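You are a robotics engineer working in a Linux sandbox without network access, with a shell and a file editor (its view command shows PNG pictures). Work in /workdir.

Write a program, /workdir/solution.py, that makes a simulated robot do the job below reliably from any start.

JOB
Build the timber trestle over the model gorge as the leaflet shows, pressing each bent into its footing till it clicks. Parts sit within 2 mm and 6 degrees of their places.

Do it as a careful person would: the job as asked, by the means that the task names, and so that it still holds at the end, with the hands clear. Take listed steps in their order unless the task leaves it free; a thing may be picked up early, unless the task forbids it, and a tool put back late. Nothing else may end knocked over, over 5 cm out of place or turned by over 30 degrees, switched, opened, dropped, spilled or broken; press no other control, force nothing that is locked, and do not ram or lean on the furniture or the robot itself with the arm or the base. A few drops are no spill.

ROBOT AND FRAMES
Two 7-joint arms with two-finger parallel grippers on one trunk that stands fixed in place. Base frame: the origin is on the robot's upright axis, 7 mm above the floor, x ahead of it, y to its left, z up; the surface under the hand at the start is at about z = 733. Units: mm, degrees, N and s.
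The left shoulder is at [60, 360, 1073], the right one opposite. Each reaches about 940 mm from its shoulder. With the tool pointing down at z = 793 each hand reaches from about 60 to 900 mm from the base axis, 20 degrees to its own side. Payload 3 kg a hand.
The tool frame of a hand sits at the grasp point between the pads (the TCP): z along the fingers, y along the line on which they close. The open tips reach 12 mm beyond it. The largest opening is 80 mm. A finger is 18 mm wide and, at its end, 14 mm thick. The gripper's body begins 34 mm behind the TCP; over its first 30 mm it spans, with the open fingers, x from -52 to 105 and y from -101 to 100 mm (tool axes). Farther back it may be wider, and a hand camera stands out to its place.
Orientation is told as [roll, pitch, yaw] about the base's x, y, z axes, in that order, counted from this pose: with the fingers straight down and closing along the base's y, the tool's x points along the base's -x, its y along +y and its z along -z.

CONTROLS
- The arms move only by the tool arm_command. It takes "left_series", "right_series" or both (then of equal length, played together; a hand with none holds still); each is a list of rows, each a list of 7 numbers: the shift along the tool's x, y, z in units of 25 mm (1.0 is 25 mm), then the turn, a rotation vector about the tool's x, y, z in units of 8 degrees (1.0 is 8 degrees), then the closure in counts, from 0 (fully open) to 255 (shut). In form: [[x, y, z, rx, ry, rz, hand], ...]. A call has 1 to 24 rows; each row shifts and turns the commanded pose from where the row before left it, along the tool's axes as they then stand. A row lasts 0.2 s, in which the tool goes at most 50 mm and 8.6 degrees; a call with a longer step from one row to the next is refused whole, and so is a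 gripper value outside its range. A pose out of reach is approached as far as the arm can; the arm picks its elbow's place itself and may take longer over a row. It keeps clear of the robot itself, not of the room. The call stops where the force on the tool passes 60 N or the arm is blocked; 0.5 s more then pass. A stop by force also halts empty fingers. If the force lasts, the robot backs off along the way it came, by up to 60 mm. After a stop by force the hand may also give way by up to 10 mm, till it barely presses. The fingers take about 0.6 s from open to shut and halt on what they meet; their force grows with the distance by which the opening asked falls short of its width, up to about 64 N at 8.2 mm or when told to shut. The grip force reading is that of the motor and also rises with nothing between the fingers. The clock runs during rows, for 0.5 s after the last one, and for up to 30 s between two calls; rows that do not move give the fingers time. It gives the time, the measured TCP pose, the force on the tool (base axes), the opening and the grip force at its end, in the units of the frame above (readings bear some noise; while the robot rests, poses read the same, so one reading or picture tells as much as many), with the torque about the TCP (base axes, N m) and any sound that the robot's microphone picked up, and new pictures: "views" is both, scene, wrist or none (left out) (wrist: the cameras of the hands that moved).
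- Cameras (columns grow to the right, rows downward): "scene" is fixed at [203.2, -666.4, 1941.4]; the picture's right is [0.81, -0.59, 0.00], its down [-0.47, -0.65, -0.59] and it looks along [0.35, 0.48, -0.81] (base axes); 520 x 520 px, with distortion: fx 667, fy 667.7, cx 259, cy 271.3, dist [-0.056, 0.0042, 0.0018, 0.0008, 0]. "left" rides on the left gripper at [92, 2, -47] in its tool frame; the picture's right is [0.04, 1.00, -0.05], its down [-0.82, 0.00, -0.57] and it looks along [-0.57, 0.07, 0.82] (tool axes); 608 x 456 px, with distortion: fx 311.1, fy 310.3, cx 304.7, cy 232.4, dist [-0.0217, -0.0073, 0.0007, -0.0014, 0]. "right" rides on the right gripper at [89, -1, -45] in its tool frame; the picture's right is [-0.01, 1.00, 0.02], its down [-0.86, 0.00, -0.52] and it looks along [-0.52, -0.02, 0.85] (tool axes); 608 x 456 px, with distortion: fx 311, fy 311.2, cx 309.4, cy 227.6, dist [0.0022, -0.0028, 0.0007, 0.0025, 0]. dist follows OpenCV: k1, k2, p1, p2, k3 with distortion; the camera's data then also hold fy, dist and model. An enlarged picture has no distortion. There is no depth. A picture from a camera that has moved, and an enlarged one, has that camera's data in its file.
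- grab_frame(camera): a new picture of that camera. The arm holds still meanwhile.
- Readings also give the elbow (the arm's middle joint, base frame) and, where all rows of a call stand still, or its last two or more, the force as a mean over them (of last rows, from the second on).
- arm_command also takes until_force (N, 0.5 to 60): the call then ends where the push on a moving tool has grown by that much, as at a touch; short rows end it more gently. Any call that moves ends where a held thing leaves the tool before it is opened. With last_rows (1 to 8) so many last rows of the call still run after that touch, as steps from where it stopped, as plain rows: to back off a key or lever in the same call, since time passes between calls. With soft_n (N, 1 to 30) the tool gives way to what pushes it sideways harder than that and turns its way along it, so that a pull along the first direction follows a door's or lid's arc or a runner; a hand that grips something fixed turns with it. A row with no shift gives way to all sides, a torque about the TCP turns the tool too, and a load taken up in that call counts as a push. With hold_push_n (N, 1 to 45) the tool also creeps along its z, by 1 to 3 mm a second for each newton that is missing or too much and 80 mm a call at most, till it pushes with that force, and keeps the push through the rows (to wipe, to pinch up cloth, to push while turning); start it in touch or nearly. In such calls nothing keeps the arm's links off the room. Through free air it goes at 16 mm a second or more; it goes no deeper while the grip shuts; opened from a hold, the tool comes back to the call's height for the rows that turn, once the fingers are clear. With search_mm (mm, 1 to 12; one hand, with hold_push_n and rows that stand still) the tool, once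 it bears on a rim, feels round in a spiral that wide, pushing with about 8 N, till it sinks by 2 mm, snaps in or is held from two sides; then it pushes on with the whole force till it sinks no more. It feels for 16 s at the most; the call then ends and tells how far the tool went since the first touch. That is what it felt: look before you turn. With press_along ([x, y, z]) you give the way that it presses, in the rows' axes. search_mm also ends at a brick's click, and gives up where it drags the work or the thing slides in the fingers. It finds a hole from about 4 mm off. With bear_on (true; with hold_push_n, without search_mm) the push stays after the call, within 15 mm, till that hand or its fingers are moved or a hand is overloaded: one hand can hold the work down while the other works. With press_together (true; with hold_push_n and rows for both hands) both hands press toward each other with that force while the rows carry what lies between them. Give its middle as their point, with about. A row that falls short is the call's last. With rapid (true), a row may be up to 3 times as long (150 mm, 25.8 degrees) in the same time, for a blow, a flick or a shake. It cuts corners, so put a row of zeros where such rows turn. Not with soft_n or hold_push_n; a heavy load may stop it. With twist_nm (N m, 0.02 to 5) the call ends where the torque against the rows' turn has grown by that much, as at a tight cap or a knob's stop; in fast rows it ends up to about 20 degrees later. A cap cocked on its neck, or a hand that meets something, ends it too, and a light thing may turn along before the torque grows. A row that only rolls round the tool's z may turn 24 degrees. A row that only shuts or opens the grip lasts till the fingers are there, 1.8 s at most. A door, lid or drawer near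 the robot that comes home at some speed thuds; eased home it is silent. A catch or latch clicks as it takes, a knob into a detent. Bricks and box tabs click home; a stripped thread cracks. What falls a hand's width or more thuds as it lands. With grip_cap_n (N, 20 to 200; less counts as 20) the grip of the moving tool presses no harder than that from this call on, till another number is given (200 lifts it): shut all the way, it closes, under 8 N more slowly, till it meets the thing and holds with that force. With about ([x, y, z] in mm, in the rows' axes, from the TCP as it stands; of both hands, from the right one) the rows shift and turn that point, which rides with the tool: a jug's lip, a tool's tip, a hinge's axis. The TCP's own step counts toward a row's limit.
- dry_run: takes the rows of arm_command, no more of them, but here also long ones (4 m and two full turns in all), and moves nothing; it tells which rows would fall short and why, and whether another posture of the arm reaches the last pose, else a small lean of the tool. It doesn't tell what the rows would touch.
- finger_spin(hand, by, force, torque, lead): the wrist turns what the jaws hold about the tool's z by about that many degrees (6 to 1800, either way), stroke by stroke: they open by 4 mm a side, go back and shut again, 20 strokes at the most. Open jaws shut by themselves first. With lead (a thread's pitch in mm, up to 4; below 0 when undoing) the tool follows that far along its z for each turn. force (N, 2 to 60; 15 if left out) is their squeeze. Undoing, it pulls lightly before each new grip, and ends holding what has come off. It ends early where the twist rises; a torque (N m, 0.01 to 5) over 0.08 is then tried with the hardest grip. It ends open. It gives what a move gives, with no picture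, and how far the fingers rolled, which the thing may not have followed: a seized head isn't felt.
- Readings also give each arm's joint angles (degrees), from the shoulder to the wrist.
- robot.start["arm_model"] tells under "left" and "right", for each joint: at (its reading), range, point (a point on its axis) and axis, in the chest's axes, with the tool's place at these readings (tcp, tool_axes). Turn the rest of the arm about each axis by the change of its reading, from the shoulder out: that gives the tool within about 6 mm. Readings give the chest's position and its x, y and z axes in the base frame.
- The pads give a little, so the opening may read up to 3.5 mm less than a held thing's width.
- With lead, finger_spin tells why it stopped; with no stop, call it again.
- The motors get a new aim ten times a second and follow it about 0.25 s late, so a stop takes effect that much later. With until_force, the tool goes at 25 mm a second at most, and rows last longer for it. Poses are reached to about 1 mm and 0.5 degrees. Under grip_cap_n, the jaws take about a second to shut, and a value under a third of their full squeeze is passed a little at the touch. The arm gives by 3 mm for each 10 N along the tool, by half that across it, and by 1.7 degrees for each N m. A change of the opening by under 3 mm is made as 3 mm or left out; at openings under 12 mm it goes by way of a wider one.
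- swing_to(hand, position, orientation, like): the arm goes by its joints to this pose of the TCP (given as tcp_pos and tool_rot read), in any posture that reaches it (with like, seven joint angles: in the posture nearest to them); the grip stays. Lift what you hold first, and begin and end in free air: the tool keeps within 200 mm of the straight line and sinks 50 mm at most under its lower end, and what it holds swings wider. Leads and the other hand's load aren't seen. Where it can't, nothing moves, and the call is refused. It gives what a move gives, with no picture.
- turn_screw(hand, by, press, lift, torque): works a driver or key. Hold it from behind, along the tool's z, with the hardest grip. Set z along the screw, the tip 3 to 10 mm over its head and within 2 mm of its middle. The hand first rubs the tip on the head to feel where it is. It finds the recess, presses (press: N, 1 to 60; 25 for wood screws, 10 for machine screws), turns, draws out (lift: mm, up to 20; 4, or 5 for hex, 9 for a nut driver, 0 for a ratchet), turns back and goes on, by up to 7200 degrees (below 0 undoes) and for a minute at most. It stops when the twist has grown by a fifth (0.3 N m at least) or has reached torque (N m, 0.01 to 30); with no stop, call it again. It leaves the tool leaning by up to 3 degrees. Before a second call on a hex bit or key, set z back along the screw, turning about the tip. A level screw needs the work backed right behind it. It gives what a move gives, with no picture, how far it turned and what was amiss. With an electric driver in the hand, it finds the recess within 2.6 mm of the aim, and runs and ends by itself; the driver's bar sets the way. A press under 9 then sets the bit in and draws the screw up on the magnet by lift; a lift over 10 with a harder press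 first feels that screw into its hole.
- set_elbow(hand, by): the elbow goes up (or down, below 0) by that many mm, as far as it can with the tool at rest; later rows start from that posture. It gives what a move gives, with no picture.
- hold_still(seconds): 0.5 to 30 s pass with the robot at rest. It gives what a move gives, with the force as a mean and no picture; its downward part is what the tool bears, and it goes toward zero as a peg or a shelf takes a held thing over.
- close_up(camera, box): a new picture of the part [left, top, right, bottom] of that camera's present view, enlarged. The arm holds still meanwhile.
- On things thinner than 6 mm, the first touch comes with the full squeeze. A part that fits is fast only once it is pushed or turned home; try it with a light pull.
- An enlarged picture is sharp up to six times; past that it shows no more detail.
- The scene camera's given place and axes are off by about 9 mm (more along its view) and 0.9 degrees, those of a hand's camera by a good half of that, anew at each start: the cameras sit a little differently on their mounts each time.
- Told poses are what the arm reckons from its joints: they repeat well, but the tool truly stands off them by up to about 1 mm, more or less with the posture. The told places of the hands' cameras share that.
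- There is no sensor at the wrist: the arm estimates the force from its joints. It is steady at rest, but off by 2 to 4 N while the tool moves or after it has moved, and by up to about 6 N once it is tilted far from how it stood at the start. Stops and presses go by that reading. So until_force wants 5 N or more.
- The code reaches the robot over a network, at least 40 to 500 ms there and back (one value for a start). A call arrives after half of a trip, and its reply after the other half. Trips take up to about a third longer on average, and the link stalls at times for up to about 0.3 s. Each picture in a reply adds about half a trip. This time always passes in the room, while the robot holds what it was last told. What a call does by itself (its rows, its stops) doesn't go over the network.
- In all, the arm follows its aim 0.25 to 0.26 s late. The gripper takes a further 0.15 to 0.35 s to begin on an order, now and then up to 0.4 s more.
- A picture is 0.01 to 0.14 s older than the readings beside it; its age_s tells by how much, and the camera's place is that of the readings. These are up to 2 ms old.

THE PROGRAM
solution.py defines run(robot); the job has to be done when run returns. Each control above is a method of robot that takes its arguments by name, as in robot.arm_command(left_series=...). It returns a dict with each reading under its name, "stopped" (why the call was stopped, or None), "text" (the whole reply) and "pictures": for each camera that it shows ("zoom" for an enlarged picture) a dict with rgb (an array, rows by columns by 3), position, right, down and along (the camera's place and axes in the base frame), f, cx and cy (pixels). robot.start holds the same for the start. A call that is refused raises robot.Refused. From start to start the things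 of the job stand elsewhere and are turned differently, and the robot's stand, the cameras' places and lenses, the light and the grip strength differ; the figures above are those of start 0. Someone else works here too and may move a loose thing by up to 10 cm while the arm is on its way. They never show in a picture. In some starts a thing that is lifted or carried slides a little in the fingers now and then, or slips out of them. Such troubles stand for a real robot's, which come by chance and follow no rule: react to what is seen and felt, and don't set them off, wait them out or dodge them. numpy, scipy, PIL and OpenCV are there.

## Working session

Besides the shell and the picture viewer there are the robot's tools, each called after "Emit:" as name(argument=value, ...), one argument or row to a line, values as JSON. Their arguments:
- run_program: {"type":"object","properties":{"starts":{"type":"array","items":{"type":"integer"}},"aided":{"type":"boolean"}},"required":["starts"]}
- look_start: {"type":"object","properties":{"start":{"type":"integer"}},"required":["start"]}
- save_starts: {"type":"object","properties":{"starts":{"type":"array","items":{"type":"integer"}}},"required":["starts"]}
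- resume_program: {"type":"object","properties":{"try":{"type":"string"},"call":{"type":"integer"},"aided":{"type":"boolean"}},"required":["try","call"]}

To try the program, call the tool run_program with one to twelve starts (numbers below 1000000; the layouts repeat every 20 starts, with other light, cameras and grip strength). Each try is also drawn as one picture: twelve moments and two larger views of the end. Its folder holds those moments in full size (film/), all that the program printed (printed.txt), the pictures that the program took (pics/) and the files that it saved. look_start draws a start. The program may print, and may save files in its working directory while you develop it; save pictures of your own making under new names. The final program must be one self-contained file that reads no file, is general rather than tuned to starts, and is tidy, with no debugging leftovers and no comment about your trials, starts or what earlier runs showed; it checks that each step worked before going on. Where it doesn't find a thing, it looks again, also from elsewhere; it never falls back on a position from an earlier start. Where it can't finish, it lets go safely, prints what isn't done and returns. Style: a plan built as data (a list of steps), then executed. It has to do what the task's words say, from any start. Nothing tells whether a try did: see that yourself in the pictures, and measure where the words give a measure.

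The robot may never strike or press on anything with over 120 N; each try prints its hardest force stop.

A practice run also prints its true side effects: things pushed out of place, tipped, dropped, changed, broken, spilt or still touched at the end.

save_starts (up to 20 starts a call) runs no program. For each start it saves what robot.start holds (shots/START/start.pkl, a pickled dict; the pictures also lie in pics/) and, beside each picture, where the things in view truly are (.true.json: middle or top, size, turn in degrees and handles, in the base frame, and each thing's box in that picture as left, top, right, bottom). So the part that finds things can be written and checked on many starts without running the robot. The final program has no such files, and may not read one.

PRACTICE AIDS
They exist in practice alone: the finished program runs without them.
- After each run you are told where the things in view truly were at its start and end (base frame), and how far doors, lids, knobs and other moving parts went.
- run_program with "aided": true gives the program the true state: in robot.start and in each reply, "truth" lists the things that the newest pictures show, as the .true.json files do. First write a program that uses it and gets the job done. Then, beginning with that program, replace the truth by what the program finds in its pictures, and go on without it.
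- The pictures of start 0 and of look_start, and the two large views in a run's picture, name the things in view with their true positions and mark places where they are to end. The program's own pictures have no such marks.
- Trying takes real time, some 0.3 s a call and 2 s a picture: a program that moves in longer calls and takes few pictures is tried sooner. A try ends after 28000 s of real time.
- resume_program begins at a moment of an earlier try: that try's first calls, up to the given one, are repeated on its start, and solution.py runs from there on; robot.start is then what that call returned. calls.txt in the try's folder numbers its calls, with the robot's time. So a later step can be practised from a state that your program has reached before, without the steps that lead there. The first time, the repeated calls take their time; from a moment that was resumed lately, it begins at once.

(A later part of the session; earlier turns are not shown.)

```bash
cd /workdir && cat src/80_build.py
```

```text
# ---------------------------------------------------------------- building

# Shifts with which a part is offered to its place, one after the other.
OFFERS = ((0, 0), (0, 0), (0, 0), (-0.6, 0.5), (0.6, -0.5), (-0.6, -0.5), (0.6, 0.5))


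class Builder(Surveyor):
    """Takes the parts and builds them in."""

    def __init__(self, robot):
        super().__init__(robot)
        self.plan, self.tried = [], []
        self.held = None

    # Taking, carrying and setting down

    def first_possible(self, grasps):
        """The cheapest of the grasps that the arm can go through with. Those like one already tried cost more."""
        for grasp in grasps:
            grasp.price += sum(20 * np.all(np.less(gap(grasp.take, take), (3, 12))) for take in self.tried)
        for grasp in sorted(grasps, key=lambda grasp: grasp.price):
            above = shift(z=100) @ grasp.take
            self.make_room(grasp.arm)
            if grasp.arm.can_follow(above, grasp.take, above, shift(z=40) @ grasp.put, shift(z=-8) @ grasp.put):
                say('  GRASP', grasp.part.kind.name, grasp.arm.name, round(grasp.price), 'rough' * grasp.rough, 'from', grasp.part.middle.round(), round(lean(grasp.part.at)), grasp.arm.attitude(grasp.take).round(), grasp.arm.attitude(grasp.put).round(), round(grasp.width), round(grasp.opening - grasp.width), 'to', grasp.goal[:3, 3].round(), round(lean(grasp.goal)))
                return grasp
            say('     dry run failed', round(grasp.price))
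        return None

    def look_again(self, grasp):
        """From just above a part, check that it is still there and refine its pose."""
        arm, part, kind, covers = grasp.arm, grasp.part, grasp.part.kind, self.site.covers(grasp.part)
        arm.set_opening(FULL_OPENING)
        for rise in (50, 100, 160):
            tool = shift(z=rise) @ grasp.take
            if rise > 100 and not arm.can_follow(tool):
                return
            self.travel(arm, tool)
            view = arm.shoot(part.corners, 12)
            if view.sees(apply(part.at, kind.core), covers).mean() > 0.2:
                turn = np.degrees(1 / kind.shape.radius)
                at, fit = fit_part(kind, [view], part.at, (1, 1, 0.3, 0.2 * turn, 0.2 * turn, turn),
                                   (2.5, 1.5, 1, 0.6), covers, tries=3)
                say('   pregrasp', rise, fit.values[:6], round(fit.score, 2))
                if fit.score < 0.45:
                    part.doubt = FAR
                    raise Setback("it is no longer where it was")
                part.at = at
                return

    def pick(self, grasp):
        arm = grasp.arm
        grasp.part.sure = False
        self.tried.append(grasp.take)
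        self.look_again(grasp)
        take = grasp.take
        way = unit((0, 0, 1) - take[2, 1] * take[:3, 1])
        arm.set_opening(grasp.opening)
        arm.settle(pose(22 * way) @ take)
        if not arm.go(pose(20 * way) @ take, take, step=4, rest=1, until_force=9):
            arm.go(pose(50 * way) @ arm.aim)
            raise Setback("the fingers met something")
        arm.move_fingers(0)
        say('   closed', apply(inverse(take), arm.at[:3, 3]), arm.opening, round(grasp.width, 1), arm.force)
        grasp.usual_hold = grasp.hold = grasp.hold @ pose(apply(inverse(take), arm.at[:3, 3]) * (1, 0, 1))
        if not grasp.holds() or not arm.go(shift(z=14) @ arm.aim, step=4, until_force=18):
            arm.move_fingers(max(grasp.opening, arm.opening + 2 * RELEASE_GAP))
            arm.go(pose(50 * way) @ arm.aim, step=15)
            raise Setback("it did not come up with the fingers")
        self.held = grasp
        self.check_hold()

    def check_hold(self):
        grasp = self.held
        grasp.part.at = grasp.arm.at @ inverse(grasp.hold)
        if not grasp.holds():
            raise Setback("it slipped in the fingers")

    def carry(self, rise):
        """Bring the part over its goal, with room to spare in case it turns in the fingers."""
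        grasp, part = self.held, self.held.part
        load = apply(inverse(grasp.hold), part.kind.skin)
        load = np.concatenate([apply(turned(y=angle), load) for angle in (-6, 6)])
        self.travel(grasp.arm, shift(z=rise + part.kind.shape.radius / 10) @ grasp.put, load, part)
        self.check_hold()

    def release(self):
        grasp, arm = self.held, self.held.arm
        self.held, grasp.part.at = None, arm.at @ inverse(grasp.hold)
        arm.move_fingers(max(grasp.width, arm.opening) + 2 * RELEASE_GAP)
        arm.follow([shift(z=rise) @ arm.aim for rise in (3, 8, 14, 22, 34, 50)])

    def set_down(self):
        """Put the part on the table."""
        grasp = self.held
        self.carry(12)
        grasp.arm.settle(shift(z=10) @ grasp.put)
        grasp.arm.lower(grasp.put, 6)
        say('   set down', grasp.arm.at[:3, 3] - grasp.put[:3, 3], grasp.arm.opening)
        self.release()
        grasp.part.askew = False

    def let_go(self):
        """Lower whatever the hand still has onto a free spot. If it is gone, it will be looked for below the hand."""
        if not self.held:
            return
        site, grasp, arm, part = self.site, self.held, self.held.arm, self.held.part
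        part.at, part.doubt = arm.at @ inverse(grasp.hold), FAR
        arm.move_fingers(0)
        if arm.opening < 1.5:
            self.held = None
            return
        relief, load = site.relief(part), apply(inverse(grasp.hold), part.kind.skin)
        spot = free_spot(site, relief, sorted(self.arms, key=lambda other: other is not arm), part.kind)
        tools = [(price, goal @ grasp.hold) for price, goal in resting_goals(site, spot, part)]
        tools = [(price + arm.effort(tool) + crowding(site, relief, arm, tool, [(0, grasp.width)])[0], tool)
                 for price, tool in tools]
        tools = (tool for price, tool in sorted(tools, key=lambda option: option[0])
                 if price < DEAREST and self.route(arm, shift(z=30) @ tool, load + (0, 0, 15), part))
        tool = next(tools, tool_pose(spot + (0, 0, max(FINGER_TIP, load[:, 2].max()))))
        self.travel(arm, shift(z=30) @ tool, load + (0, 0, 15), part)
        arm.lower(tool, 6)
        self.release()
        part.doubt = NEAR

    # Building in

    def see_hold(self):
        """Measure where the part in the fingers is against the gorge, and so how it is held."""
        self.check_hold()
        grasp, arm, part, kind = self.held, self.held.arm, self.held.part, self.held.part.kind
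        views, covers = self.views_under(arm, part), self.site.covers(part)
        turn = np.degrees(1 / min(kind.shape.radius, 50))

        def fit_held(hold):
            return fit_part(kind, views, arm.at @ inverse(hold), (1.5, 0.7, 1.5, 0.6 * turn, 2 * turn, 0.8 * turn),
                            (3, 2, 1.2, 0.7, 0.5), covers, pivot=arm.at @ shift(z=PAD_MIDDLE))

        at, fit = fit_held(grasp.usual_hold)
        slides = np.random.default_rng(0).normal(size=(50, 6)) * (1, 0, 0.6, 0, turn, 0) * np.c_[np.linspace(1.5, 7, 50)]
        holds = [*(roll @ grasp.hold for roll in kind.rolls), *(grasp.hold @ nudged(np.eye(4), slide) for slide in slides)]
        for k, hold in enumerate(holds):
            if fit.score < 0.72 - 0.004 * k:
                other_at, other = fit_held(hold)
                if other.score > max(fit.score + 0.05, 0.48) and other.evidence > fit.evidence:
                    at, fit, grasp.usual_hold = other_at, other, inverse(other_at) @ arm.at
                    say('     slid', k, round(fit.score, 2))
        say('   in hand', (D := inverse(arm.at) @ at @ grasp.hold)[:3, 3], spin_of(D), np.round(fit.scores, 2), fit.counts, 'off', at[:3, 3] - grasp.goal[:3, 3], spin_of(at @ inverse(grasp.goal)))
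        if fit.score < 0.42:
            raise Setback("it cannot be made out in the fingers")
        part.at, grasp.hold = at, inverse(at) @ arm.at

    def line_up(self, height):
        """Bring the part to a height over its goal, as the cameras see the two."""
        grasp, arm = self.held, self.held.arm
        for _ in range(4):
            before = grasp.put
            self.see_hold()
            if np.all(np.less(gap(shift(z=height) @ grasp.put, arm.at), (1.5, 1))) and gap(before, grasp.put)[0] < 0.6:
                return
            room, _ = crowding(self.site, self.site.relief(grasp.part), arm, shift(z=1.5) @ grasp.put, [(0, grasp.width + 2)])
            if arm.effort(grasp.put, 718) + room == np.inf:
                raise Setback("it has slid too far in the fingers")
            if gap(grasp.put, arm.at)[1] > 4:
                self.carry(height + 6)
            else:
                arm.settle(shift(z=height) @ grasp.put)

    def seat(self, step):
        """Lower the part until it has gone into its place, and let go. Each try allows for how the last ones strayed."""
        grasp, arm, depth = self.held, self.held.arm, step.depth * self.site.scale
        self.carry(depth + 8)
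        self.clicks.clear()
        stray = np.zeros(2)
        for tries, offer in enumerate(OFFERS, 1):
            self.line_up(depth + 2)
            target = shift(*(offer - stray)) @ grasp.put
            arm.lower(target, 6)
            stray += ((arm.at - target)[:2, 3].clip(-1.5, 1.5) - stray) / min(tries, 2)
            say('   touch', arm.at[:3, 3] - target[:3, 3], spin_of(arm.at @ inverse(target)), arm.force, len(self.clicks))
            if depth - 2.2 < arm.at[2, 3] - target[2, 3] < depth + 1:
                arm.lower(target, 11)
                say('   again', arm.at[:3, 3] - target[:3, 3], spin_of(arm.at @ inverse(target)), arm.force, len(self.clicks))
            if self.clicks:
                break
            self.see_hold()
            if np.all(np.less(grasp.part.misfit(grasp.goal, 30), (1.3, depth - 1.3))):
                break
            arm.go(shift(z=depth + 3) @ arm.aim, step=2)
            arm.settle(shift(z=depth + 2) @ grasp.put)
        else:
            raise Setback("it does not go in")
        self.release()

    def press_home(self, bent):
        """Press on the top of a bent with the shut fingers, held straight down."""
        top = apply(bent.at, (0, 0, bent.kind.shape.high[2] + FINGER_TIP))
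        options = [(arm, tool_pose(top, heading(bent.at) + yaw)) for arm in self.arms for yaw in (0, 180)]
        arm, tool = min(options, key=lambda one: one[0].effort(one[1]) + np.dot(gap(one[1], one[0].aim), (0.02, 0.03)))
        arm.set_opening(0)
        self.travel(arm, shift(z=12) @ tool)
        arm.settle(shift(z=4) @ tool)
        arm.press(tool)
        arm.go(shift(z=45) @ arm.aim, step=12)

    def sits_right(self, part, arm):
        """Look from two sides whether a built part under that hand is in its place."""
        turn = np.degrees(1 / part.kind.shape.radius)
        arm.move_fingers(FULL_OPENING)
        seen = Part(part.kind, *fit_part(part.kind, self.views_under(arm, part), part.at, (1, 1, 1, turn, turn, turn),
                                         (2.5, 1.5, 0.8, 0.5), self.site.covers(part), 8))
        say('   CHECK', seen.fit.values[:6], np.round(seen.fit.scores, 2), np.round(seen.misfit(part.at), 2))
        return seen.fit.score > 0.4 and np.all(np.less([*seen.misfit(part.at), gap(seen.at, part.at)[1]], (2.5, 1.8, 5)))

    # The actions of the plan. Each returns whether its step is done.

    def clear(self, step):
        """Move the loose parts of a kind to a free spot, if the trestle would later keep the hands from them."""
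        site, kind = self.site, self.site.kinds[step.part]
        fits = [other for other in self.plan if other.action == "fit"]
        standing = [Part(site.kinds[other.part], site.place(other)) for other in fits[:fits.index(replace(step, action="fit"))]]

        def near(part):
            return min(np.linalg.norm((part.middle - other.middle)[:2]) for other in standing) < 150

        if not site.lacks(kind) and all(part.fit.score > 0.6 and not near(part) for part in site.loose(kind)):
            return True
        for part in filter(near, self.locate(kind, kind.count)):
            later = min((grasp.price for grasp in plan_moves(site, self.arms, part, site.place(step), standing)), default=DEAREST)
            if grasp := self.first_possible(plan_detours(site, site.relief(part), self.arms, part, later - 10)):
                self.pick(grasp)
                self.set_down()
                return False
        return True

    def fit(self, step):
        """Take a part of the right kind and build it in; if need be, first put it where it is easier to take."""
        site, goal = self.site, self.site.place(step)
        parts = self.locate(site.kinds[step.part])
        grasp = self.first_possible([grasp for part in parts for grasp in plan_moves(site, self.arms, part, goal)])
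        if not grasp:
            site.mistaken += parts
            site.parts = [part for part in site.parts if part not in parts]
            raise Setback("no hand can take it")
        self.pick(grasp)
        if gap(grasp.goal, goal)[0] > 1:
            self.set_down()
            return False
        self.seat(step)
        grasp.part.at, grasp.part.built = grasp.goal, True
        return True

    def press(self, step):
        """Press a bent into its footing until it clicks. If no click is heard, look whether it is home."""
        for _ in range(2):
            if (bent := self.site.built_in(step)) and not self.clicks:
                self.press_home(bent)
        return bool(bent and self.clicks) or self.check(step)

    def check(self, step):
        """Look whether a part sits in its place, if need be a second time from elsewhere. Fit it anew if not."""
        part = self.site.built_in(step)
        if not part:
            self.fit(step)
            return False
        above = part.middle + (0, 0, part.kind.shape.middle[2] + 65)
        looks = [(arm, tool_pose(above, heading(self.site.at) + yaw, -8)) for arm in self.arms for yaw in (0, -35, 35)]
        looks.sort(key=lambda look: look[0].effort(look[1]))
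        looks[:0] = [(arm, arm.aim) for arm in self.arms if np.linalg.norm(arm.aim[:3, 3] - above) < 45]
        for arm, tool in looks[:2]:
            if tool is not arm.aim:
                self.travel(arm, tool)
            if self.sits_right(part, arm):
                return True
        part.built, part.askew = False, True
        raise Setback("it does not sit right")

    def execute(self, step):
        say('STEP', step)
        self.tried, troubled = [], False
        for _ in range(14):
            try:
                if troubled:
                    self.let_go()
                    self.follow_board()
                    troubled = False
                if getattr(self, step.action)(step):
                    return
            except Setback as setback:
                print(f"Setback ({step}): {setback}.")
                troubled = True
        raise Failure(f"it was not possible to {step}")

    def build(self):
        self.find_gorge()
        say('gorge', self.site.at[:3, 3], heading(self.site.at), self.site.scale, [round(s.weight ** .5, 2) for s in self.sightings])
        self.plan = make_plan(self.read_leaflet())
        self.site.find_clutter(self.survey())
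        while self.plan:
            self.execute(self.plan[0])
            del self.plan[0]

    def withdraw(self):
        """Put down what is still held, and take the hands clear."""
        for _ in range(3):
            with suppress(Setback, Failure):
                self.let_go()
        for arm in list(self.busy):
            with suppress(Setback):
                self.park(arm)


def run(robot):
    builder = Builder(robot)
    try:
        builder.build()
        print("The trestle is built.")
    except (Setback, Failure) as failure:
        print(f"Stopped: {failure}. Not done: {'; '.join(map(str, builder.plan)) or 'the whole trestle'}.")
    finally:
        builder.withdraw()
```

```bash
cd /workdir && cat src/10_geom.py src/20_kit.py src/40_arm.py
```

```text
import itertools
from contextlib import suppress
from dataclasses import dataclass, replace
from functools import lru_cache

import cv2
import numpy as np
from scipy.optimize import least_squares
from scipy.spatial.transform import Rotation


# ---------------------------------------------------------------- poses (4 x 4, mm and degrees)

def pose(at=(0, 0, 0), turn=None):
    T = np.eye(4)
    T[:3, 3] = at
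    if turn is not None:
        T[:3, :3] = turn
    return T


def spin(vector):
    return cv2.Rodrigues(np.radians(np.asarray(vector, float)))[0]


def spin_of(R):
    return Rotation.from_matrix(R[:3, :3]).as_rotvec(degrees=True)


def shift(x=0.0, y=0.0, z=0.0):
    return pose((x, y, z))


def turned(x=0.0, y=0.0, z=0.0):
    return pose(turn=spin((x, y, z)))


def inverse(T):
    return pose(-T[:3, :3].T @ T[:3, 3], T[:3, :3].T)


def apply(T, points):
    return np.asarray(points, float) @ T[:3, :3].T + T[:3, 3]


def nudged(T, by):
    """T shifted by by[:3] and turned about its own origin by by[3:6], both in the parent's axes."""
    return pose(T[:3, 3] + by[:3], spin(by[3:6]) @ T[:3, :3])


def gap(A, B):
    """Distance and angle between two poses."""
    return np.linalg.norm(A[:3, 3] - B[:3, 3]), np.linalg.norm(spin_of(A[:3, :3].T @ B[:3, :3]))


def between(A, B, share):
    return nudged(A, share * np.r_[B[:3, 3] - A[:3, 3], spin_of(B[:3, :3] @ A[:3, :3].T)])


def unit(v):
    v = np.asarray(v, float)
    return v / np.maximum(np.linalg.norm(v, axis=-1, keepdims=True), 1e-9)


def heading(T):
    return np.degrees(np.arctan2(T[1, 0], T[0, 0]))


def lean(T):
    """Angle between a pose's z axis and the upright."""
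    return np.degrees(np.arccos(np.clip(T[2, 2], -1, 1)))


# ---------------------------------------------------------------- solids

def ring(x, y, z, at=(0, 0)):
    return np.array([(at[0] + a * x / 2, at[1] + b * y / 2, z) for a, b in ((-1, -1), (1, -1), (1, 1), (-1, 1))])


def block(x, y, low, high, at=(0, 0), taper=0.0):
    """A solid is a lower and an upper ring of corners. This one is x by y at its foot."""
    return np.array([ring(x, y, low, at), ring(x - 2 * taper, y - 2 * taper, high, at)])


def drum(lower, upper, low, high, sides=16):
    a = np.arange(sides) * 2 * np.pi / sides
    return np.array([np.c_[r * np.cos(a), r * np.sin(a), np.full(sides, z)] for r, z in ((lower, low), (upper, high))])


def faces(solid):
    """Outward planes (normal, offset) of a solid: its sides, then its foot and its top."""
    low, high = solid
    normals = unit(np.r_[np.cross(np.roll(low, -1, 0) - low, high - low),
                         [np.cross(low[1] - low[0], low[2] - low[1]), np.cross(high[1] - high[0], high[2] - high[1])]])
    points = np.r_[low, low[:1], high[:1]]
    normals *= np.sign(((points - solid.mean((0, 1))) * normals).sum(1))[:, None]
    return np.c_[normals, -(normals * points).sum(1)]


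def skin(solids, pitch):
    """Points all over the surfaces of solids."""
    points = []
    for low, high in solids:
        n = len(low)
        quads = [(low[i], low[(i + 1) % n], high[i], high[(i + 1) % n]) for i in range(n)]
        for a, b, c, d in quads + [end[[0, n // 4, 3 * n // 4, n // 2]] for end in (low, high)]:
            across, up = (int(np.linalg.norm(p - a) / pitch) + 2 for p in (b, c))
            points.append(np.linspace(np.linspace(a, b, across), np.linspace(c, d, across), up).reshape(-1, 3))
    return np.unique(np.concatenate(points).round(2), axis=0)


class Shape:
    """A union of convex solids, with points along the edges of the first `drawn` of them."""

    def __init__(self, solids, drawn=None, step=1.0):
        self.solids = solids
        planes = [faces(s) for s in solids]
        self.planes = np.concatenate(planes)
        self.firsts = np.cumsum([0] + [len(p) for p in planes[:-1]])
        self.corners = np.concatenate([s.reshape(-1, 3) for s in solids])
        self.low, self.high = self.corners.min(0), self.corners.max(0)
        self.middle = (self.low + self.high) / 2
        self.radius = np.linalg.norm(self.corners - self.middle, axis=1).max()
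        if drawn != 0:
            self._sample_edges(planes[:drawn], step)

    def _sample_edges(self, planes, step):
        rows, first = [], 0
        for plane in planes:
            n = len(plane) - 2
            for i in range(n):
                j = (i + 1) % n
                for a, b, other, smooth in ((i, j, n, 0), (n + i, n + j, n + 1, 0), (j, n + j, j, n > 4)):
                    count = int(np.clip(np.linalg.norm(self.corners[first + a] - self.corners[first + b]) / step, 1, 90))
                    rows += [(first + a, first + b, (k + 1) / (count + 1), smooth, *plane[i, :3], *plane[other, :3])
                             for k in range(count)]
            first += 2 * n
        rows = np.array(rows)
        a, b = self.corners[rows[:, 0].astype(int)], self.corners[rows[:, 1].astype(int)]
        points, one, two = a + rows[:, 2:3] * (b - a), rows[:, 4:7], rows[:, 7:10]
        keep = np.all([self.distance(points + 0.04 * p - 0.02 * q) > 0.004 for p, q in ((one, two), (two, one))], 0)
        self.samples = rows[keep, :3]
        self.lengths = np.linalg.norm(b - a, axis=1)[keep]
        self.points, self.along, self.smooth = points[keep], unit(b - a)[keep], rows[keep, 3] > 0
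        self.sides = np.array([one[keep], two[keep]])

    def distance(self, points):
        """A lower bound of the distance to the shape; negative inside it."""
        return np.maximum.reduceat(points @ self.planes[:, :3].T + self.planes[:, 3], self.firsts, 1).min(1)

    def meets(self, eye, points, grow):
        """After what share of the way from the eye to each point the shape is met; 1 if it is not."""
        shares = np.ones(len(points))
        near = np.linalg.norm(np.cross(unit(points - eye), self.middle - eye), axis=1) < self.radius + 2
        if near.any():
            start = np.float32(self.planes[:, :3] @ eye + self.planes[:, 3] - grow)
            rate = np.float32(points[near] - eye) @ np.float32(self.planes[:, :3].T)
            cut = -start / np.where(np.abs(rate) < 1e-6, 1e-6, rate)
            enter = np.maximum.reduceat(np.where(rate < -1e-6, cut, 0), self.firsts, 1)
            leave = np.minimum.reduceat(np.where(rate < -1e-6, 1, np.minimum(cut, 1)), self.firsts, 1)
            shares[near] = np.where(enter < leave, enter, 1).min(1)
        return shares

    def hides(self, eye, points, grow=-0.03):
        """Which of the points cannot be seen from the eye."""
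        return self.meets(eye, points, grow) < 1

    def edges_seen(self, eye, among=slice(None)):
        """Indices of the edge points that show from the eye."""
        index = np.arange(len(self.points))[among]
        front = (self.sides[:, index] * unit(eye - self.points[index])).sum(2) > 0
        index = index[np.where(self.smooth[index], front[0] ^ front[1], front[0] | front[1])]
        return index[~self.hides(eye, self.points[index])]


# ---------------------------------------------------------------- the kit
# Sizes are those of the kit's drawing; one scale, measured on the gorge, applies to all of them.
# The gorge's frame lies under its middle on the board: x across it away from the robot, y along it.
# Every part's frame lies under its middle, and is parallel to the gorge's once the part is built in.

FOOTINGS = ((0, 56.5, 16.5), (50, 48.5, 30.5), (-50, 48.5, 30.5), (100, 40.5, 50.5), (-100, 40.5, 50.5))
TERRAIN = ((0, 8), (18, 8), (62, 22), (88, 36), (112, 42), (127, 65.9), (150, 65.9))
HOLDERS = (((-83, 196), 56.5), ((-83, 241), 40.5), ((-83, 286), 40.5), ((30, 241), 48.5), ((30, 286), 48.5))
GRASS = np.array([(x, side * y, z) for x in (-32, 32) for side in (-1, 1)
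                  for y, z in ((30, 12), (75, 29), (118, 50), (140, 66))])
RIMS = np.array([(x, y + side * 5.7, top) for y, _, top in FOOTINGS for side in (-1, 1) for x in (-15, 0, 15)])
TRACK_STAND = ((-84, -90), (-84, 90))
BOARD_THICKNESS = 14.0
USUAL_SCALE = 0.955


def walls(x, y, wall_x, wall_y, low, high, at=(0, 0)):
    """Four walls round an opening of x by y."""
    return [solid for side in (-1, 1) for solid in (
        block(x + 2 * wall_x, wall_y, low, high, (at[0], at[1] + side * (y + wall_y) / 2)),
        block(wall_x, y, low, high, (at[0] + side * (x + wall_x) / 2, at[1])))]


def peg(x, y, low, high, at=(0, 0)):
    return [block(x, y, low, high - 1.5, at), block(x, y, high - 1.5, high, at, taper=1)]


def slab(outline, near, far):
    """A solid from four (x, z) corners, drawn out along y."""
    return np.array([[(x, y, z) for x, z in outline] for y in (near, far)], float)


def terrain_solids():
    return [slab([(side * a, 0), (side * b, 0), (side * b, zb), (side * a, za)], -42, 42)[..., [1, 0, 2]]
            for side in (-1, 1) for (a, za), (b, zb) in itertools.pairwise(TERRAIN)]


def footing_solids():
    return ([solid for y, length, top in FOOTINGS for solid in walls(length, 7.5, 3.85, 3.85, 1, top, (0, y))]
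            + [solid for y in (-139, 139) for solid in peg(22, 8, 66.2, 70.5, (0, y))])


@lru_cache(None)
def gorge_shape(scale):
    """The gorge, with the edges of its footings and end pegs."""
    floors = [block(length, 7.5, 1, top - 4.5, (0, y)) for y, length, top in FOOTINGS]
    drawn = footing_solids()
    return Shape([scale * solid for solid in drawn + terrain_solids() + floors], len(drawn), 0.7)


def gorge_bulk(scale):
    """The gorge with its slots filled in."""
    filled = [block(length + 7.7, 15.2, 1, top, (0, y)) for y, length, top in FOOTINGS]
    return Shape([scale * solid for solid in terrain_solids() + filled], drawn=0)


def holder_solids():
    return [walls(length, 7.5, 3.85, 3.85, -2, 5.8, at) for at, length in HOLDERS]


def fixture_solids():
    """The board, the track's stand, the gorge's corner brackets and the bents' holders."""
    return [block(260, 640, -BOARD_THICKNESS, 0, (-22, 0)), *[block(24, 12, 0, 8, at) for at in TRACK_STAND],
            *[block(29, 29, 0, 8, (x, y)) for x in (-35, 35) for y in (-144, 144)], *itertools.chain(*holder_solids())]


# The leaflet's frame lies at the middle of its lower edge. On the sheet, x runs up and y to the left.
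SHEET = turned(y=-60)
PLAN_VIEW = SHEET @ shift(43.6, -95.6)
PLAN_SCALE = 175 / 300
SHEET_FOOT = 4.3


def leaflet_shape(scale):
    """The sheet and, on it, the drawing of the trestle from above."""
    return Shape([scale * apply(SHEET, block(286.4, 400, -0.3, 0, (143.2, 0))),
                  scale * apply(PLAN_VIEW, PLAN_SCALE * block(84, 300, 0, 0.2))], step=3)


def bent_solids(sill, height, cap):
    foot, under = sill / 2 - 3, height - 5
    solids = [block(sill, 7, 0, 6), block(cap, 8, under, height)]
    solids += [np.array([ring(3.8, 3.8, 6, (k * foot, 0)), ring(3.8, 3.8, under, (k * 12, 0))])
               for k in (-1, -1 / 3, 1 / 3, 1)]
    pegs = [(5.2, -29), (5.2, 29)] if cap > sill else [(18, 0)]
    solids += [solid for length, x in pegs for solid in peg(length, 5.2, height, height + 3.5, (x, 0))]
    storeys = np.linspace((foot, 7), (12, under - 1), 3 if height > 50 else 2)
    braces = [[(-a, za - 1.3), (b, zb - 1.3), (b, zb + 1.3), (-a, za + 1.3)]
              for (a, za), (b, zb) in [*itertools.pairwise(storeys), *zip(storeys[1:-1], storeys[1:-1])]]
    return solids + [slab(brace, 1.9, 2.8) * (side, side, 1) for brace in braces for side in (-1, 1)]


@dataclass
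class Grip:
    """Two opposite faces or corners of a part: the point between them, the axis across them and their distance."""
    point: np.ndarray
    axis: np.ndarray
    width: float
    cost: float
    corners: bool = False


class Kind:
    """One sort of part.

    rests: turns that lay it on its other faces; core: points that show its colour; raised: the height of the stand
    that it comes on; pitch: that of its ties, if it has any; socket: only that tells its underside from its top.
    """

    def __init__(self, name, count, scale, solids, hull, grips, rests, core, colour,
                 symmetry=2, raised=0.0, pitch=0.0, socket=False, sketch=None, drawn=None):
        self.name, self.count, self.colour = name, count, colour
        self.raised, self.pitch, self.socket = scale * raised, scale * pitch, socket
        self.shape = Shape([scale * s for s in solids], drawn, 0.7)
        self.sketch = Shape([scale * s for s in sketch or solids])
        self.hull = Shape([scale * s for s in hull], drawn=0)
        self.skin = skin(self.hull.solids, 5)
        self.core = scale * np.array(core, float)
        self.grips = [Grip(scale * np.array(p, float), unit(a), scale * w, *more) for p, a, w, *more in grips]
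        self.twins = [turned(z=360 * k / symmetry) for k in range(symmetry)]
        self.rolls = [turned(z=angle) for angle in ((0, -15, 15, -30, 30, 45) if symmetry == 4 else (0,))]
        self.rests = [self.grounded(turned(*turn)) for turn in [(0, 0, 0), *rests]]

    def grounded(self, turn):
        """The pose with that turn in which the part's middle is over the origin and its lowest point at z = 0."""
        x, y, _ = apply(turn, self.shape.middle)
        return shift(-x, -y, -apply(turn, self.shape.corners)[:, 2].min()) @ turn


def make_kinds(scale):
    X, Y, Z = np.eye(3)
    kinds = []
    for name, count, sill, height, cap in (
            ("tall bent", 1, 56, 72, 34), ("medium bent", 2, 48, 58, 76), ("short bent", 2, 40, 38, 34)):
        solids = bent_solids(sill, height, cap)
        kinds.append(Kind(
            name, count, scale, solids,
            hull=[np.array([ring(sill + 2, 7, 0), ring(29, 7, height)]), block(cap, 8, height - 5, height + 3.5)],
            grips=[*[((x, 0, height - 2.5), Y, 8, abs(x) / 2) for x in (0, -7, 7)],
                   ((0, 0, height - 2.5), X, cap, 15), ((0, 0, 3), X, sill, 20)],
            rests=[(90, 0, 0)], sketch=solids[:6], drawn=6, colour="dark timber",
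            core=[*[k * s[0].mean(0) + (1 - k) * s[1].mean(0) for s in solids[2:6] for k in (0.25, 0.75)],
                  *[(k * (length - 6), 0, z) for length, z in ((sill, 3), (cap, height - 2)) for k in (-0.5, -0.3, 0.3, 0.5)]]))
    kinds.append(Kind(
        "abutment", 2, scale, [*walls(22.6, 8.6, 9.95, 5.95, 0, 5), block(42.5, 20.5, 5, 17.9)],
        hull=[block(42.5, 20.5, 0, 18)],
        grips=[*[((x, 0, z), Y, 20, abs(x) / 3 + (z - 10) / 2) for x in (0, -14, 14) for z in (10, 15)],
               *[((0, 0, z), X, 42, z / 2 - 4) for z in (10, 15)], *[((x, 0, 9), Z, 18, 2 + abs(x) / 3) for x in (0, -14, 14)],
               *[((0, 0, 13), (42, k * y, 0), 47, 25, True) for k in (-1, 1) for y in (12, 20, 28)],
               *[((0, y, 9), (42, 0, k * z), 46, 25, True) for k in (-1, 1) for y in (-5, 5) for z in (11, 18, 26, 33)]],
        rests=[(90, 0, 0), (180, 0, 0), (0, 90, 0)], socket=True, sketch=[block(42.5, 20.5, 0, 18)], colour="stone",
        core=[(x, y, z) for x in (-16, 16) for y in (-5, 5) for z in (5, 13)]))
    kinds.append(Kind(
        "stringer", 3, scale, [*walls(8.8, 88, 8.6, 5.4, 0, 9), block(8.8, 20, 0, 9), block(7, 7, 9, 11.9, taper=0.9)],
        hull=[block(26, 99, 0, 9), block(7, 7, 9, 12)],
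        grips=[*[((0, y, 7), X, 26, abs(y) / 3) for y in (0, -25, 25)], ((0, 25, 4.5), Z, 9, 10)],
        rests=[(0, 90, 0), (90, 0, 0), (176.5, 0, 0)], colour="light timber",
        core=[(x, y, 6) for x in (-8.5, 8.5) for y in (-42, -21, 0, 21, 42)]))
    kinds.append(Kind(
        "track", 1, scale,
        [block(33, 299, 0, 4), *[block(1.1, 299, 6.2, 8.2, (x, 0)) for x in (-8.8, 8.8)],
         *[block(31, 3.6, 4, 6.2, (0, y)) for y in (-146.25, 146.25)], block(31, 283.1, 4, 6.2)],
        hull=[block(33, 299, 0, 8.3)],
        grips=[((0, y, 4), X, 33, abs(y) / 3) for y in (0, -22, 22, -70, 70, -115, 115, -140, 140)],
        rests=[(0, 180, 0)], raised=8, pitch=6.5, drawn=5, sketch=[block(32, 299, 0, 6)], colour="sleepers",
        core=[(x, side * y, 5) for side in (-1, 1) for x in (-4, 4) for y in (40, 110, 140, 146)]))
    kinds.append(Kind(
        "platform", 2, scale, [block(18, 18, 0, 5), drum(5.4, 6.3, 5, 8.3), drum(6.3, 6.3, 8.3, 15), drum(6.3, 5.5, 15, 19)],
        hull=[block(18, 18, 0, 5), drum(6.3, 6.3, 5, 19, 8)],
        grips=[*[((0, 0, 13), axis, 12.4, cost) for axis, cost in ((X, 0), (Y, 0), (X + Y, 2), (X - Y, 2))],
               *[(k * other + 2.5 * Z, axis, 18, 8) for axis, other in ((X, Y), (Y, X)) for k in (-5, 0, 5)]],
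        rests=[(104, 0, 0), (180, 0, 0)], colour="red", core=[(0, 0, 12), (0, 0, 15), (0, 0, 17)], symmetry=4))
    return {kind.name: kind for kind in kinds}


# ---------------------------------------------------------------- the arms

DOWN = pose(turn=np.diag([-1.0, 1.0, -1.0]))
PAD_MIDDLE = 3.0
WRIST_LENGTH, WRIST_OFFSET = 207.0, 88.0
FINGER_TIP = 11.8
FULL_OPENING = 80.0
HARDEST_PRESS = 50.0
PARK, PARK_POSTURE = (330, 500, 1070), [-27, -35, 0, 150, 0, 65, -27]


class Setback(Exception):
    """Something did not work; the step may be tried again."""


class Failure(Exception):
    """The job cannot be finished."""


def tool_pose(at, yaw=0.0, pitch=0.0, roll=0.0):
    return pose(at) @ turned(z=yaw) @ turned(y=pitch) @ turned(x=roll) @ DOWN


def tilt(tool):
    return lean(tool @ DOWN)


def finger_solids(opening):
    half = opening / 2
    finger = [block(18, 14.2, -5.5, FINGER_TIP, (0, half + 7.1)),
              np.array([ring(21, 9, -22, (0, half + 21)), ring(18, 7, -5.5, (0, half + 11))]),
              block(21, 14.5, -34, -22, (0, half + 18.3))]
    return [solid * (1, side, 1) for solid in finger for side in (-1, 1)]


def body_solids(mount):
    """The gripper's body, the box on its back, the camera, and the wrist."""
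    return [block(42, 204, -125, -34), block(62, 70, -110, -75), block(24, 40, -82, -43, (-41, 0)),
            apply(mount, block(30, 30, -35, 0)), drum(90, 90, -160, -110, 8), drum(60, 60, -290, -160, 8)]


class Arm:
    """One arm. at: its measured tool pose; aim: the commanded one; wound: how far its upper arm is twisted."""

    def __init__(self, robot, name, clicks):
        self.robot, self.name, self.clicks = robot, name, clicks
        self.side = 1 if name == "left" else -1
        start = robot.start
        self.shoulder = np.add(start["chest position"], start["arm_model"][name]["point"][0])
        self.park = tool_pose(np.multiply(PARK, (1, self.side, 1)))
        self.note(start)
        self.aim, self.closure = self.at, 0
        self.frame = View(start["pictures"][name])
        self.told_mount = inverse(self.at) @ self.frame.told
        self.correction, self.grey = np.eye(4), None

    @property
    def mount(self):
        return self.told_mount @ self.correction

    def note(self, reply):
        roll, pitch, yaw = reply[f"{self.name}_tool_rot"]
        self.at = tool_pose(reply[f"{self.name}_tcp_pos"], yaw, pitch, roll)
        self.opening = reply[f"{self.name}_width"]
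        self.force = np.array(reply[f"{self.name}_force"])
        self.wound = abs(reply[f"{self.name}_joint angles"][2])

    def call(self, control, **arguments):
        """Use one of the robot's controls, and listen for clicks."""
        try:
            reply = getattr(self.robot, control)(**arguments)
        except self.robot.Refused as refusal:
            raise Setback(refusal) from refusal
        self.clicks += [line for line in reply["text"].splitlines()
                        if line.startswith("heard") and ("snap" in line or "click" in line)]
        return reply

    # What it can reach

    def effort(self, tools, most=712):
        """The price of tool poses by the posture that they need; infinite out of reach."""
        x, y, z = np.moveaxis(np.einsum("...i,...ij->...j", self.shoulder - tools[..., :3, 3], tools[..., :3, :3]), -1, 0)
        stretch = np.hypot(np.hypot(x, y) - WRIST_OFFSET, z + WRIST_LENGTH)
        last_joint = (self.side * np.degrees(np.arctan2(y, x)) + 225) % 360 - 225
        slant = np.degrees(np.arccos(np.clip(-tools[..., 2, 2], -1, 1)))
        price = (0.2 * slant + 0.3 * np.maximum(slant - 45, 0) + 0.025 * np.abs(last_joint)
                 + 0.15 * np.maximum(stretch - 670, 0) + np.maximum(stretch - 704, 0))
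        return np.where((stretch > 260) & (stretch < most) & (np.abs(last_joint + 45) < 152) & (slant < 72), price, np.inf)

    def reaches(self, tool):
        return self.effort(tool, 697) < np.inf

    def retreats(self, point):
        """Ever longer shifts that bring the point towards the arm."""
        return np.outer(np.arange(0, 400, 25), unit((self.shoulder - point) * (1, 1, 0)) + (0, 0, 0.15))

    def attitude(self, T):
        """The tool's tilt vector and its yaw, the latter on the branch that the last joint can turn to."""
        axis = np.cross((0, 0, -1), T[:3, 2])
        tipped = unit(axis) * tilt(T)
        x, y, _ = T[:3, 3] - self.shoulder
        bearing = np.degrees(np.arctan2(y, x))
        yaw = heading(turned(*-tipped) @ T @ DOWN)
        return np.array([*tipped[:2], bearing + self.side * ((self.side * (yaw - bearing) + 225) % 360 - 225)])

    def line(self, A, B, step=45.0):
        """Poses after A up to B, each a row's length from the one before."""
        a, b = (np.r_[T[:3, 3], self.attitude(T)] for T in (A, B))
        count = int(max(np.linalg.norm((b - a)[:3]) / step, (np.linalg.norm((b - a)[3:5]) + abs(b[5] - a[5])) / 8)) + 1
        return [pose(v[:3]) @ turned(*v[3:5]) @ turned(z=v[5]) @ DOWN for v in np.linspace(a, b, count + 1)[1:]]

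    def path(self, *targets, step=45.0):
        return [T for A, B in itertools.pairwise([self.aim, *targets]) for T in self.line(A, B, step)]

    def series(self, poses):
        steps = [inverse(A) @ B for A, B in itertools.pairwise([self.aim, *poses])]
        return {f"{self.name}_series": [[*(T[:3, 3] / 25).tolist(), *(spin_of(T) / 8).tolist(), self.closure] for T in steps]}

    def can_follow(self, *targets):
        """Asks the robot whether the arm gets through these poses."""
        lines = [self.line(A, B) for A, B in itertools.pairwise([self.aim, *targets])]
        stride = sum(map(len, lines)) // (24 - len(lines)) + 1
        poses = [T for line in lines for T in line[::-stride][::-1]]
        with suppress(Setback):
            return "fall short" not in self.call("dry_run", **self.series(poses))["text"]
        return False

    # Moving

    def follow(self, poses, **options):
        """Go through the poses, a row each. False if it was to go until a touch, and that ended it."""
        for first in range(0, len(poses), 24):
            some = poses[first:first + 24]
            reply = self.call("arm_command", **self.series(some), **options)
            self.note(reply)
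            rested = len(some) > 3 and some[-4] is some[-1]
            behind = rested and np.any(np.greater(gap(self.at, some[-1]), (2.5, 1.2)))
            cut_short = reply["stopped"] or "out of reach" in reply["text"]
            self.aim = self.at if cut_short or behind else some[-1]
            if reply["stopped"] and "until_force" in options:
                return False
            if cut_short:
                raise Setback(reply["stopped"] or f"the {self.name} arm fell short")
        return True

    def go(self, *targets, step=45.0, rest=0, **options):
        """Go through the targets; with rows of rest, ease into the last one."""
        poses = [self.aim, *self.path(*targets, step=step)]
        if rest:
            poses[-1:] = [*(between(*poses[-2:], share) for share in (0.55, 0.85)), *poses[-1:] * (rest + 1)]
        return self.follow(poses[1:], **options)

    def unwind(self):
        """Go to the parking place by the joints, into the posture with the elbow on top."""
        place = self.park[:3, 3].tolist()
        self.note(self.call("swing_to", hand=self.name, position=place, orientation=[0, 0, 0], like=PARK_POSTURE))
        self.aim = self.at

    def settle(self, target):
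        """Come down to the target, and allow for the lag that the joints' friction leaves."""
        above = shift(z=4) @ target
        for _ in range(3):
            self.follow([*self.line(self.aim, above, 8), above, *self.line(above, target, 1.1), target])
            distance, angle = gap(self.at, target)
            say('     settle', self.at[:3, 3] - target[:3, 3], round(angle, 2))
            self.aim = between(target, self.at, 1.0 if distance > 1 else 0.5)
            if distance < 0.8 and angle < 0.6:
                return

    def lower(self, target, force, beyond=12.0):
        """Go straight down through the target until the force has grown by that much. True if it did."""
        height = self.aim[2, 3] - target[2, 3]
        heights = np.linspace(height, -beyond, int(np.clip(height + beyond, 2, 24)))
        if self.follow([shift(z=z) @ target for z in heights], until_force=force):
            return False
        self.aim = shift(z=self.at[2, 3] - target[2, 3]) @ target
        return True

    def press(self, target):
        """Touch the target and press ever harder until something clicks. The arm's sideways give is steered out."""
        free = self.force
        if not self.lower(target, 6, 16):
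            return
        touch = self.aim
        way = 0.32 * unit((self.shoulder - target[:3, 3]) * (1, 1, 0)) - (0, 0, 1)
        for _ in range(14):
            force = self.force - free
            say('     press', self.at[:3, 3] - target[:3, 3], force)
            if self.clicks or force[2] > HARDEST_PRESS:
                break
            deeper = pose(3.5 * way + force * (0.25, 0.25, 0)) @ self.aim
            self.follow([between(self.aim, deeper, 0.5), deeper])
        self.go(touch, step=6)

    def move_fingers(self, opening):
        self.set_opening(opening)
        self.follow([self.aim] * 3)

    def set_opening(self, opening):
        """Takes effect with the next move."""
        self.closure = round(255 * (1 - min(opening, FULL_OPENING) / FULL_OPENING))

    # Looking

    def facing(self, target, distance, yaw, pitch, roll):
        """The tool pose of that attitude in which the camera faces the target from that distance."""
        turn = tool_pose((0, 0, 0), yaw, pitch, roll)
        return pose(target - apply(turn @ self.mount @ turned(x=6), (0, 0, distance))) @ turn

    def view_poses(self, eye, target):
        """The tool poses in reach that put the camera at the eye, facing the target; the handiest first."""
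        along = unit(target - eye)
        right = unit(np.cross((1, 0, 0), along))
        facing = pose(eye, np.c_[right, np.cross(along, right), along])
        poses = [facing @ turned(z=roll) @ turned(x=-6) @ inverse(self.mount) for roll in range(0, 360, 10)]
        yaw = self.attitude(self.aim)[2]
        return sorted((T for T in poses if self.reaches(T) and tilt(T) < 45),
                      key=lambda T: tilt(T) + 0.2 * abs(self.attitude(T)[2] - yaw))

    def shoot(self, points=None, margin=8.0):
        """A picture, enlarged as far as the points with a margin in mm still fit in."""
        size = self.frame.size.astype(float)
        middle, extent = size / 2, size
        if points is not None:
            local = apply(inverse(self.at @ self.mount), points)
            pixels = np.clip(self.frame.flat(local), 0, size)
            needed = np.ptp(pixels, axis=0) + 2 * margin * self.frame.f / max(local[:, 2].mean(), 50)
            extent = size * np.clip((needed / size).max(), 1 / 6, 1)
            middle = np.clip((pixels.min(0) + pixels.max(0)) / 2, extent / 2, size - extent / 2)
        box = np.r_[middle - extent / 2, middle + extent / 2].round().astype(int).tolist()
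        view = View(self.call("close_up", camera=self.name, box=box)["pictures"]["zoom"], self.correction, self.grey)
        self.at = view.told @ inverse(self.told_mount)
        view.covers.append((Shape(finger_solids(self.opening), drawn=0), self.at, 1.0))
        return view
```

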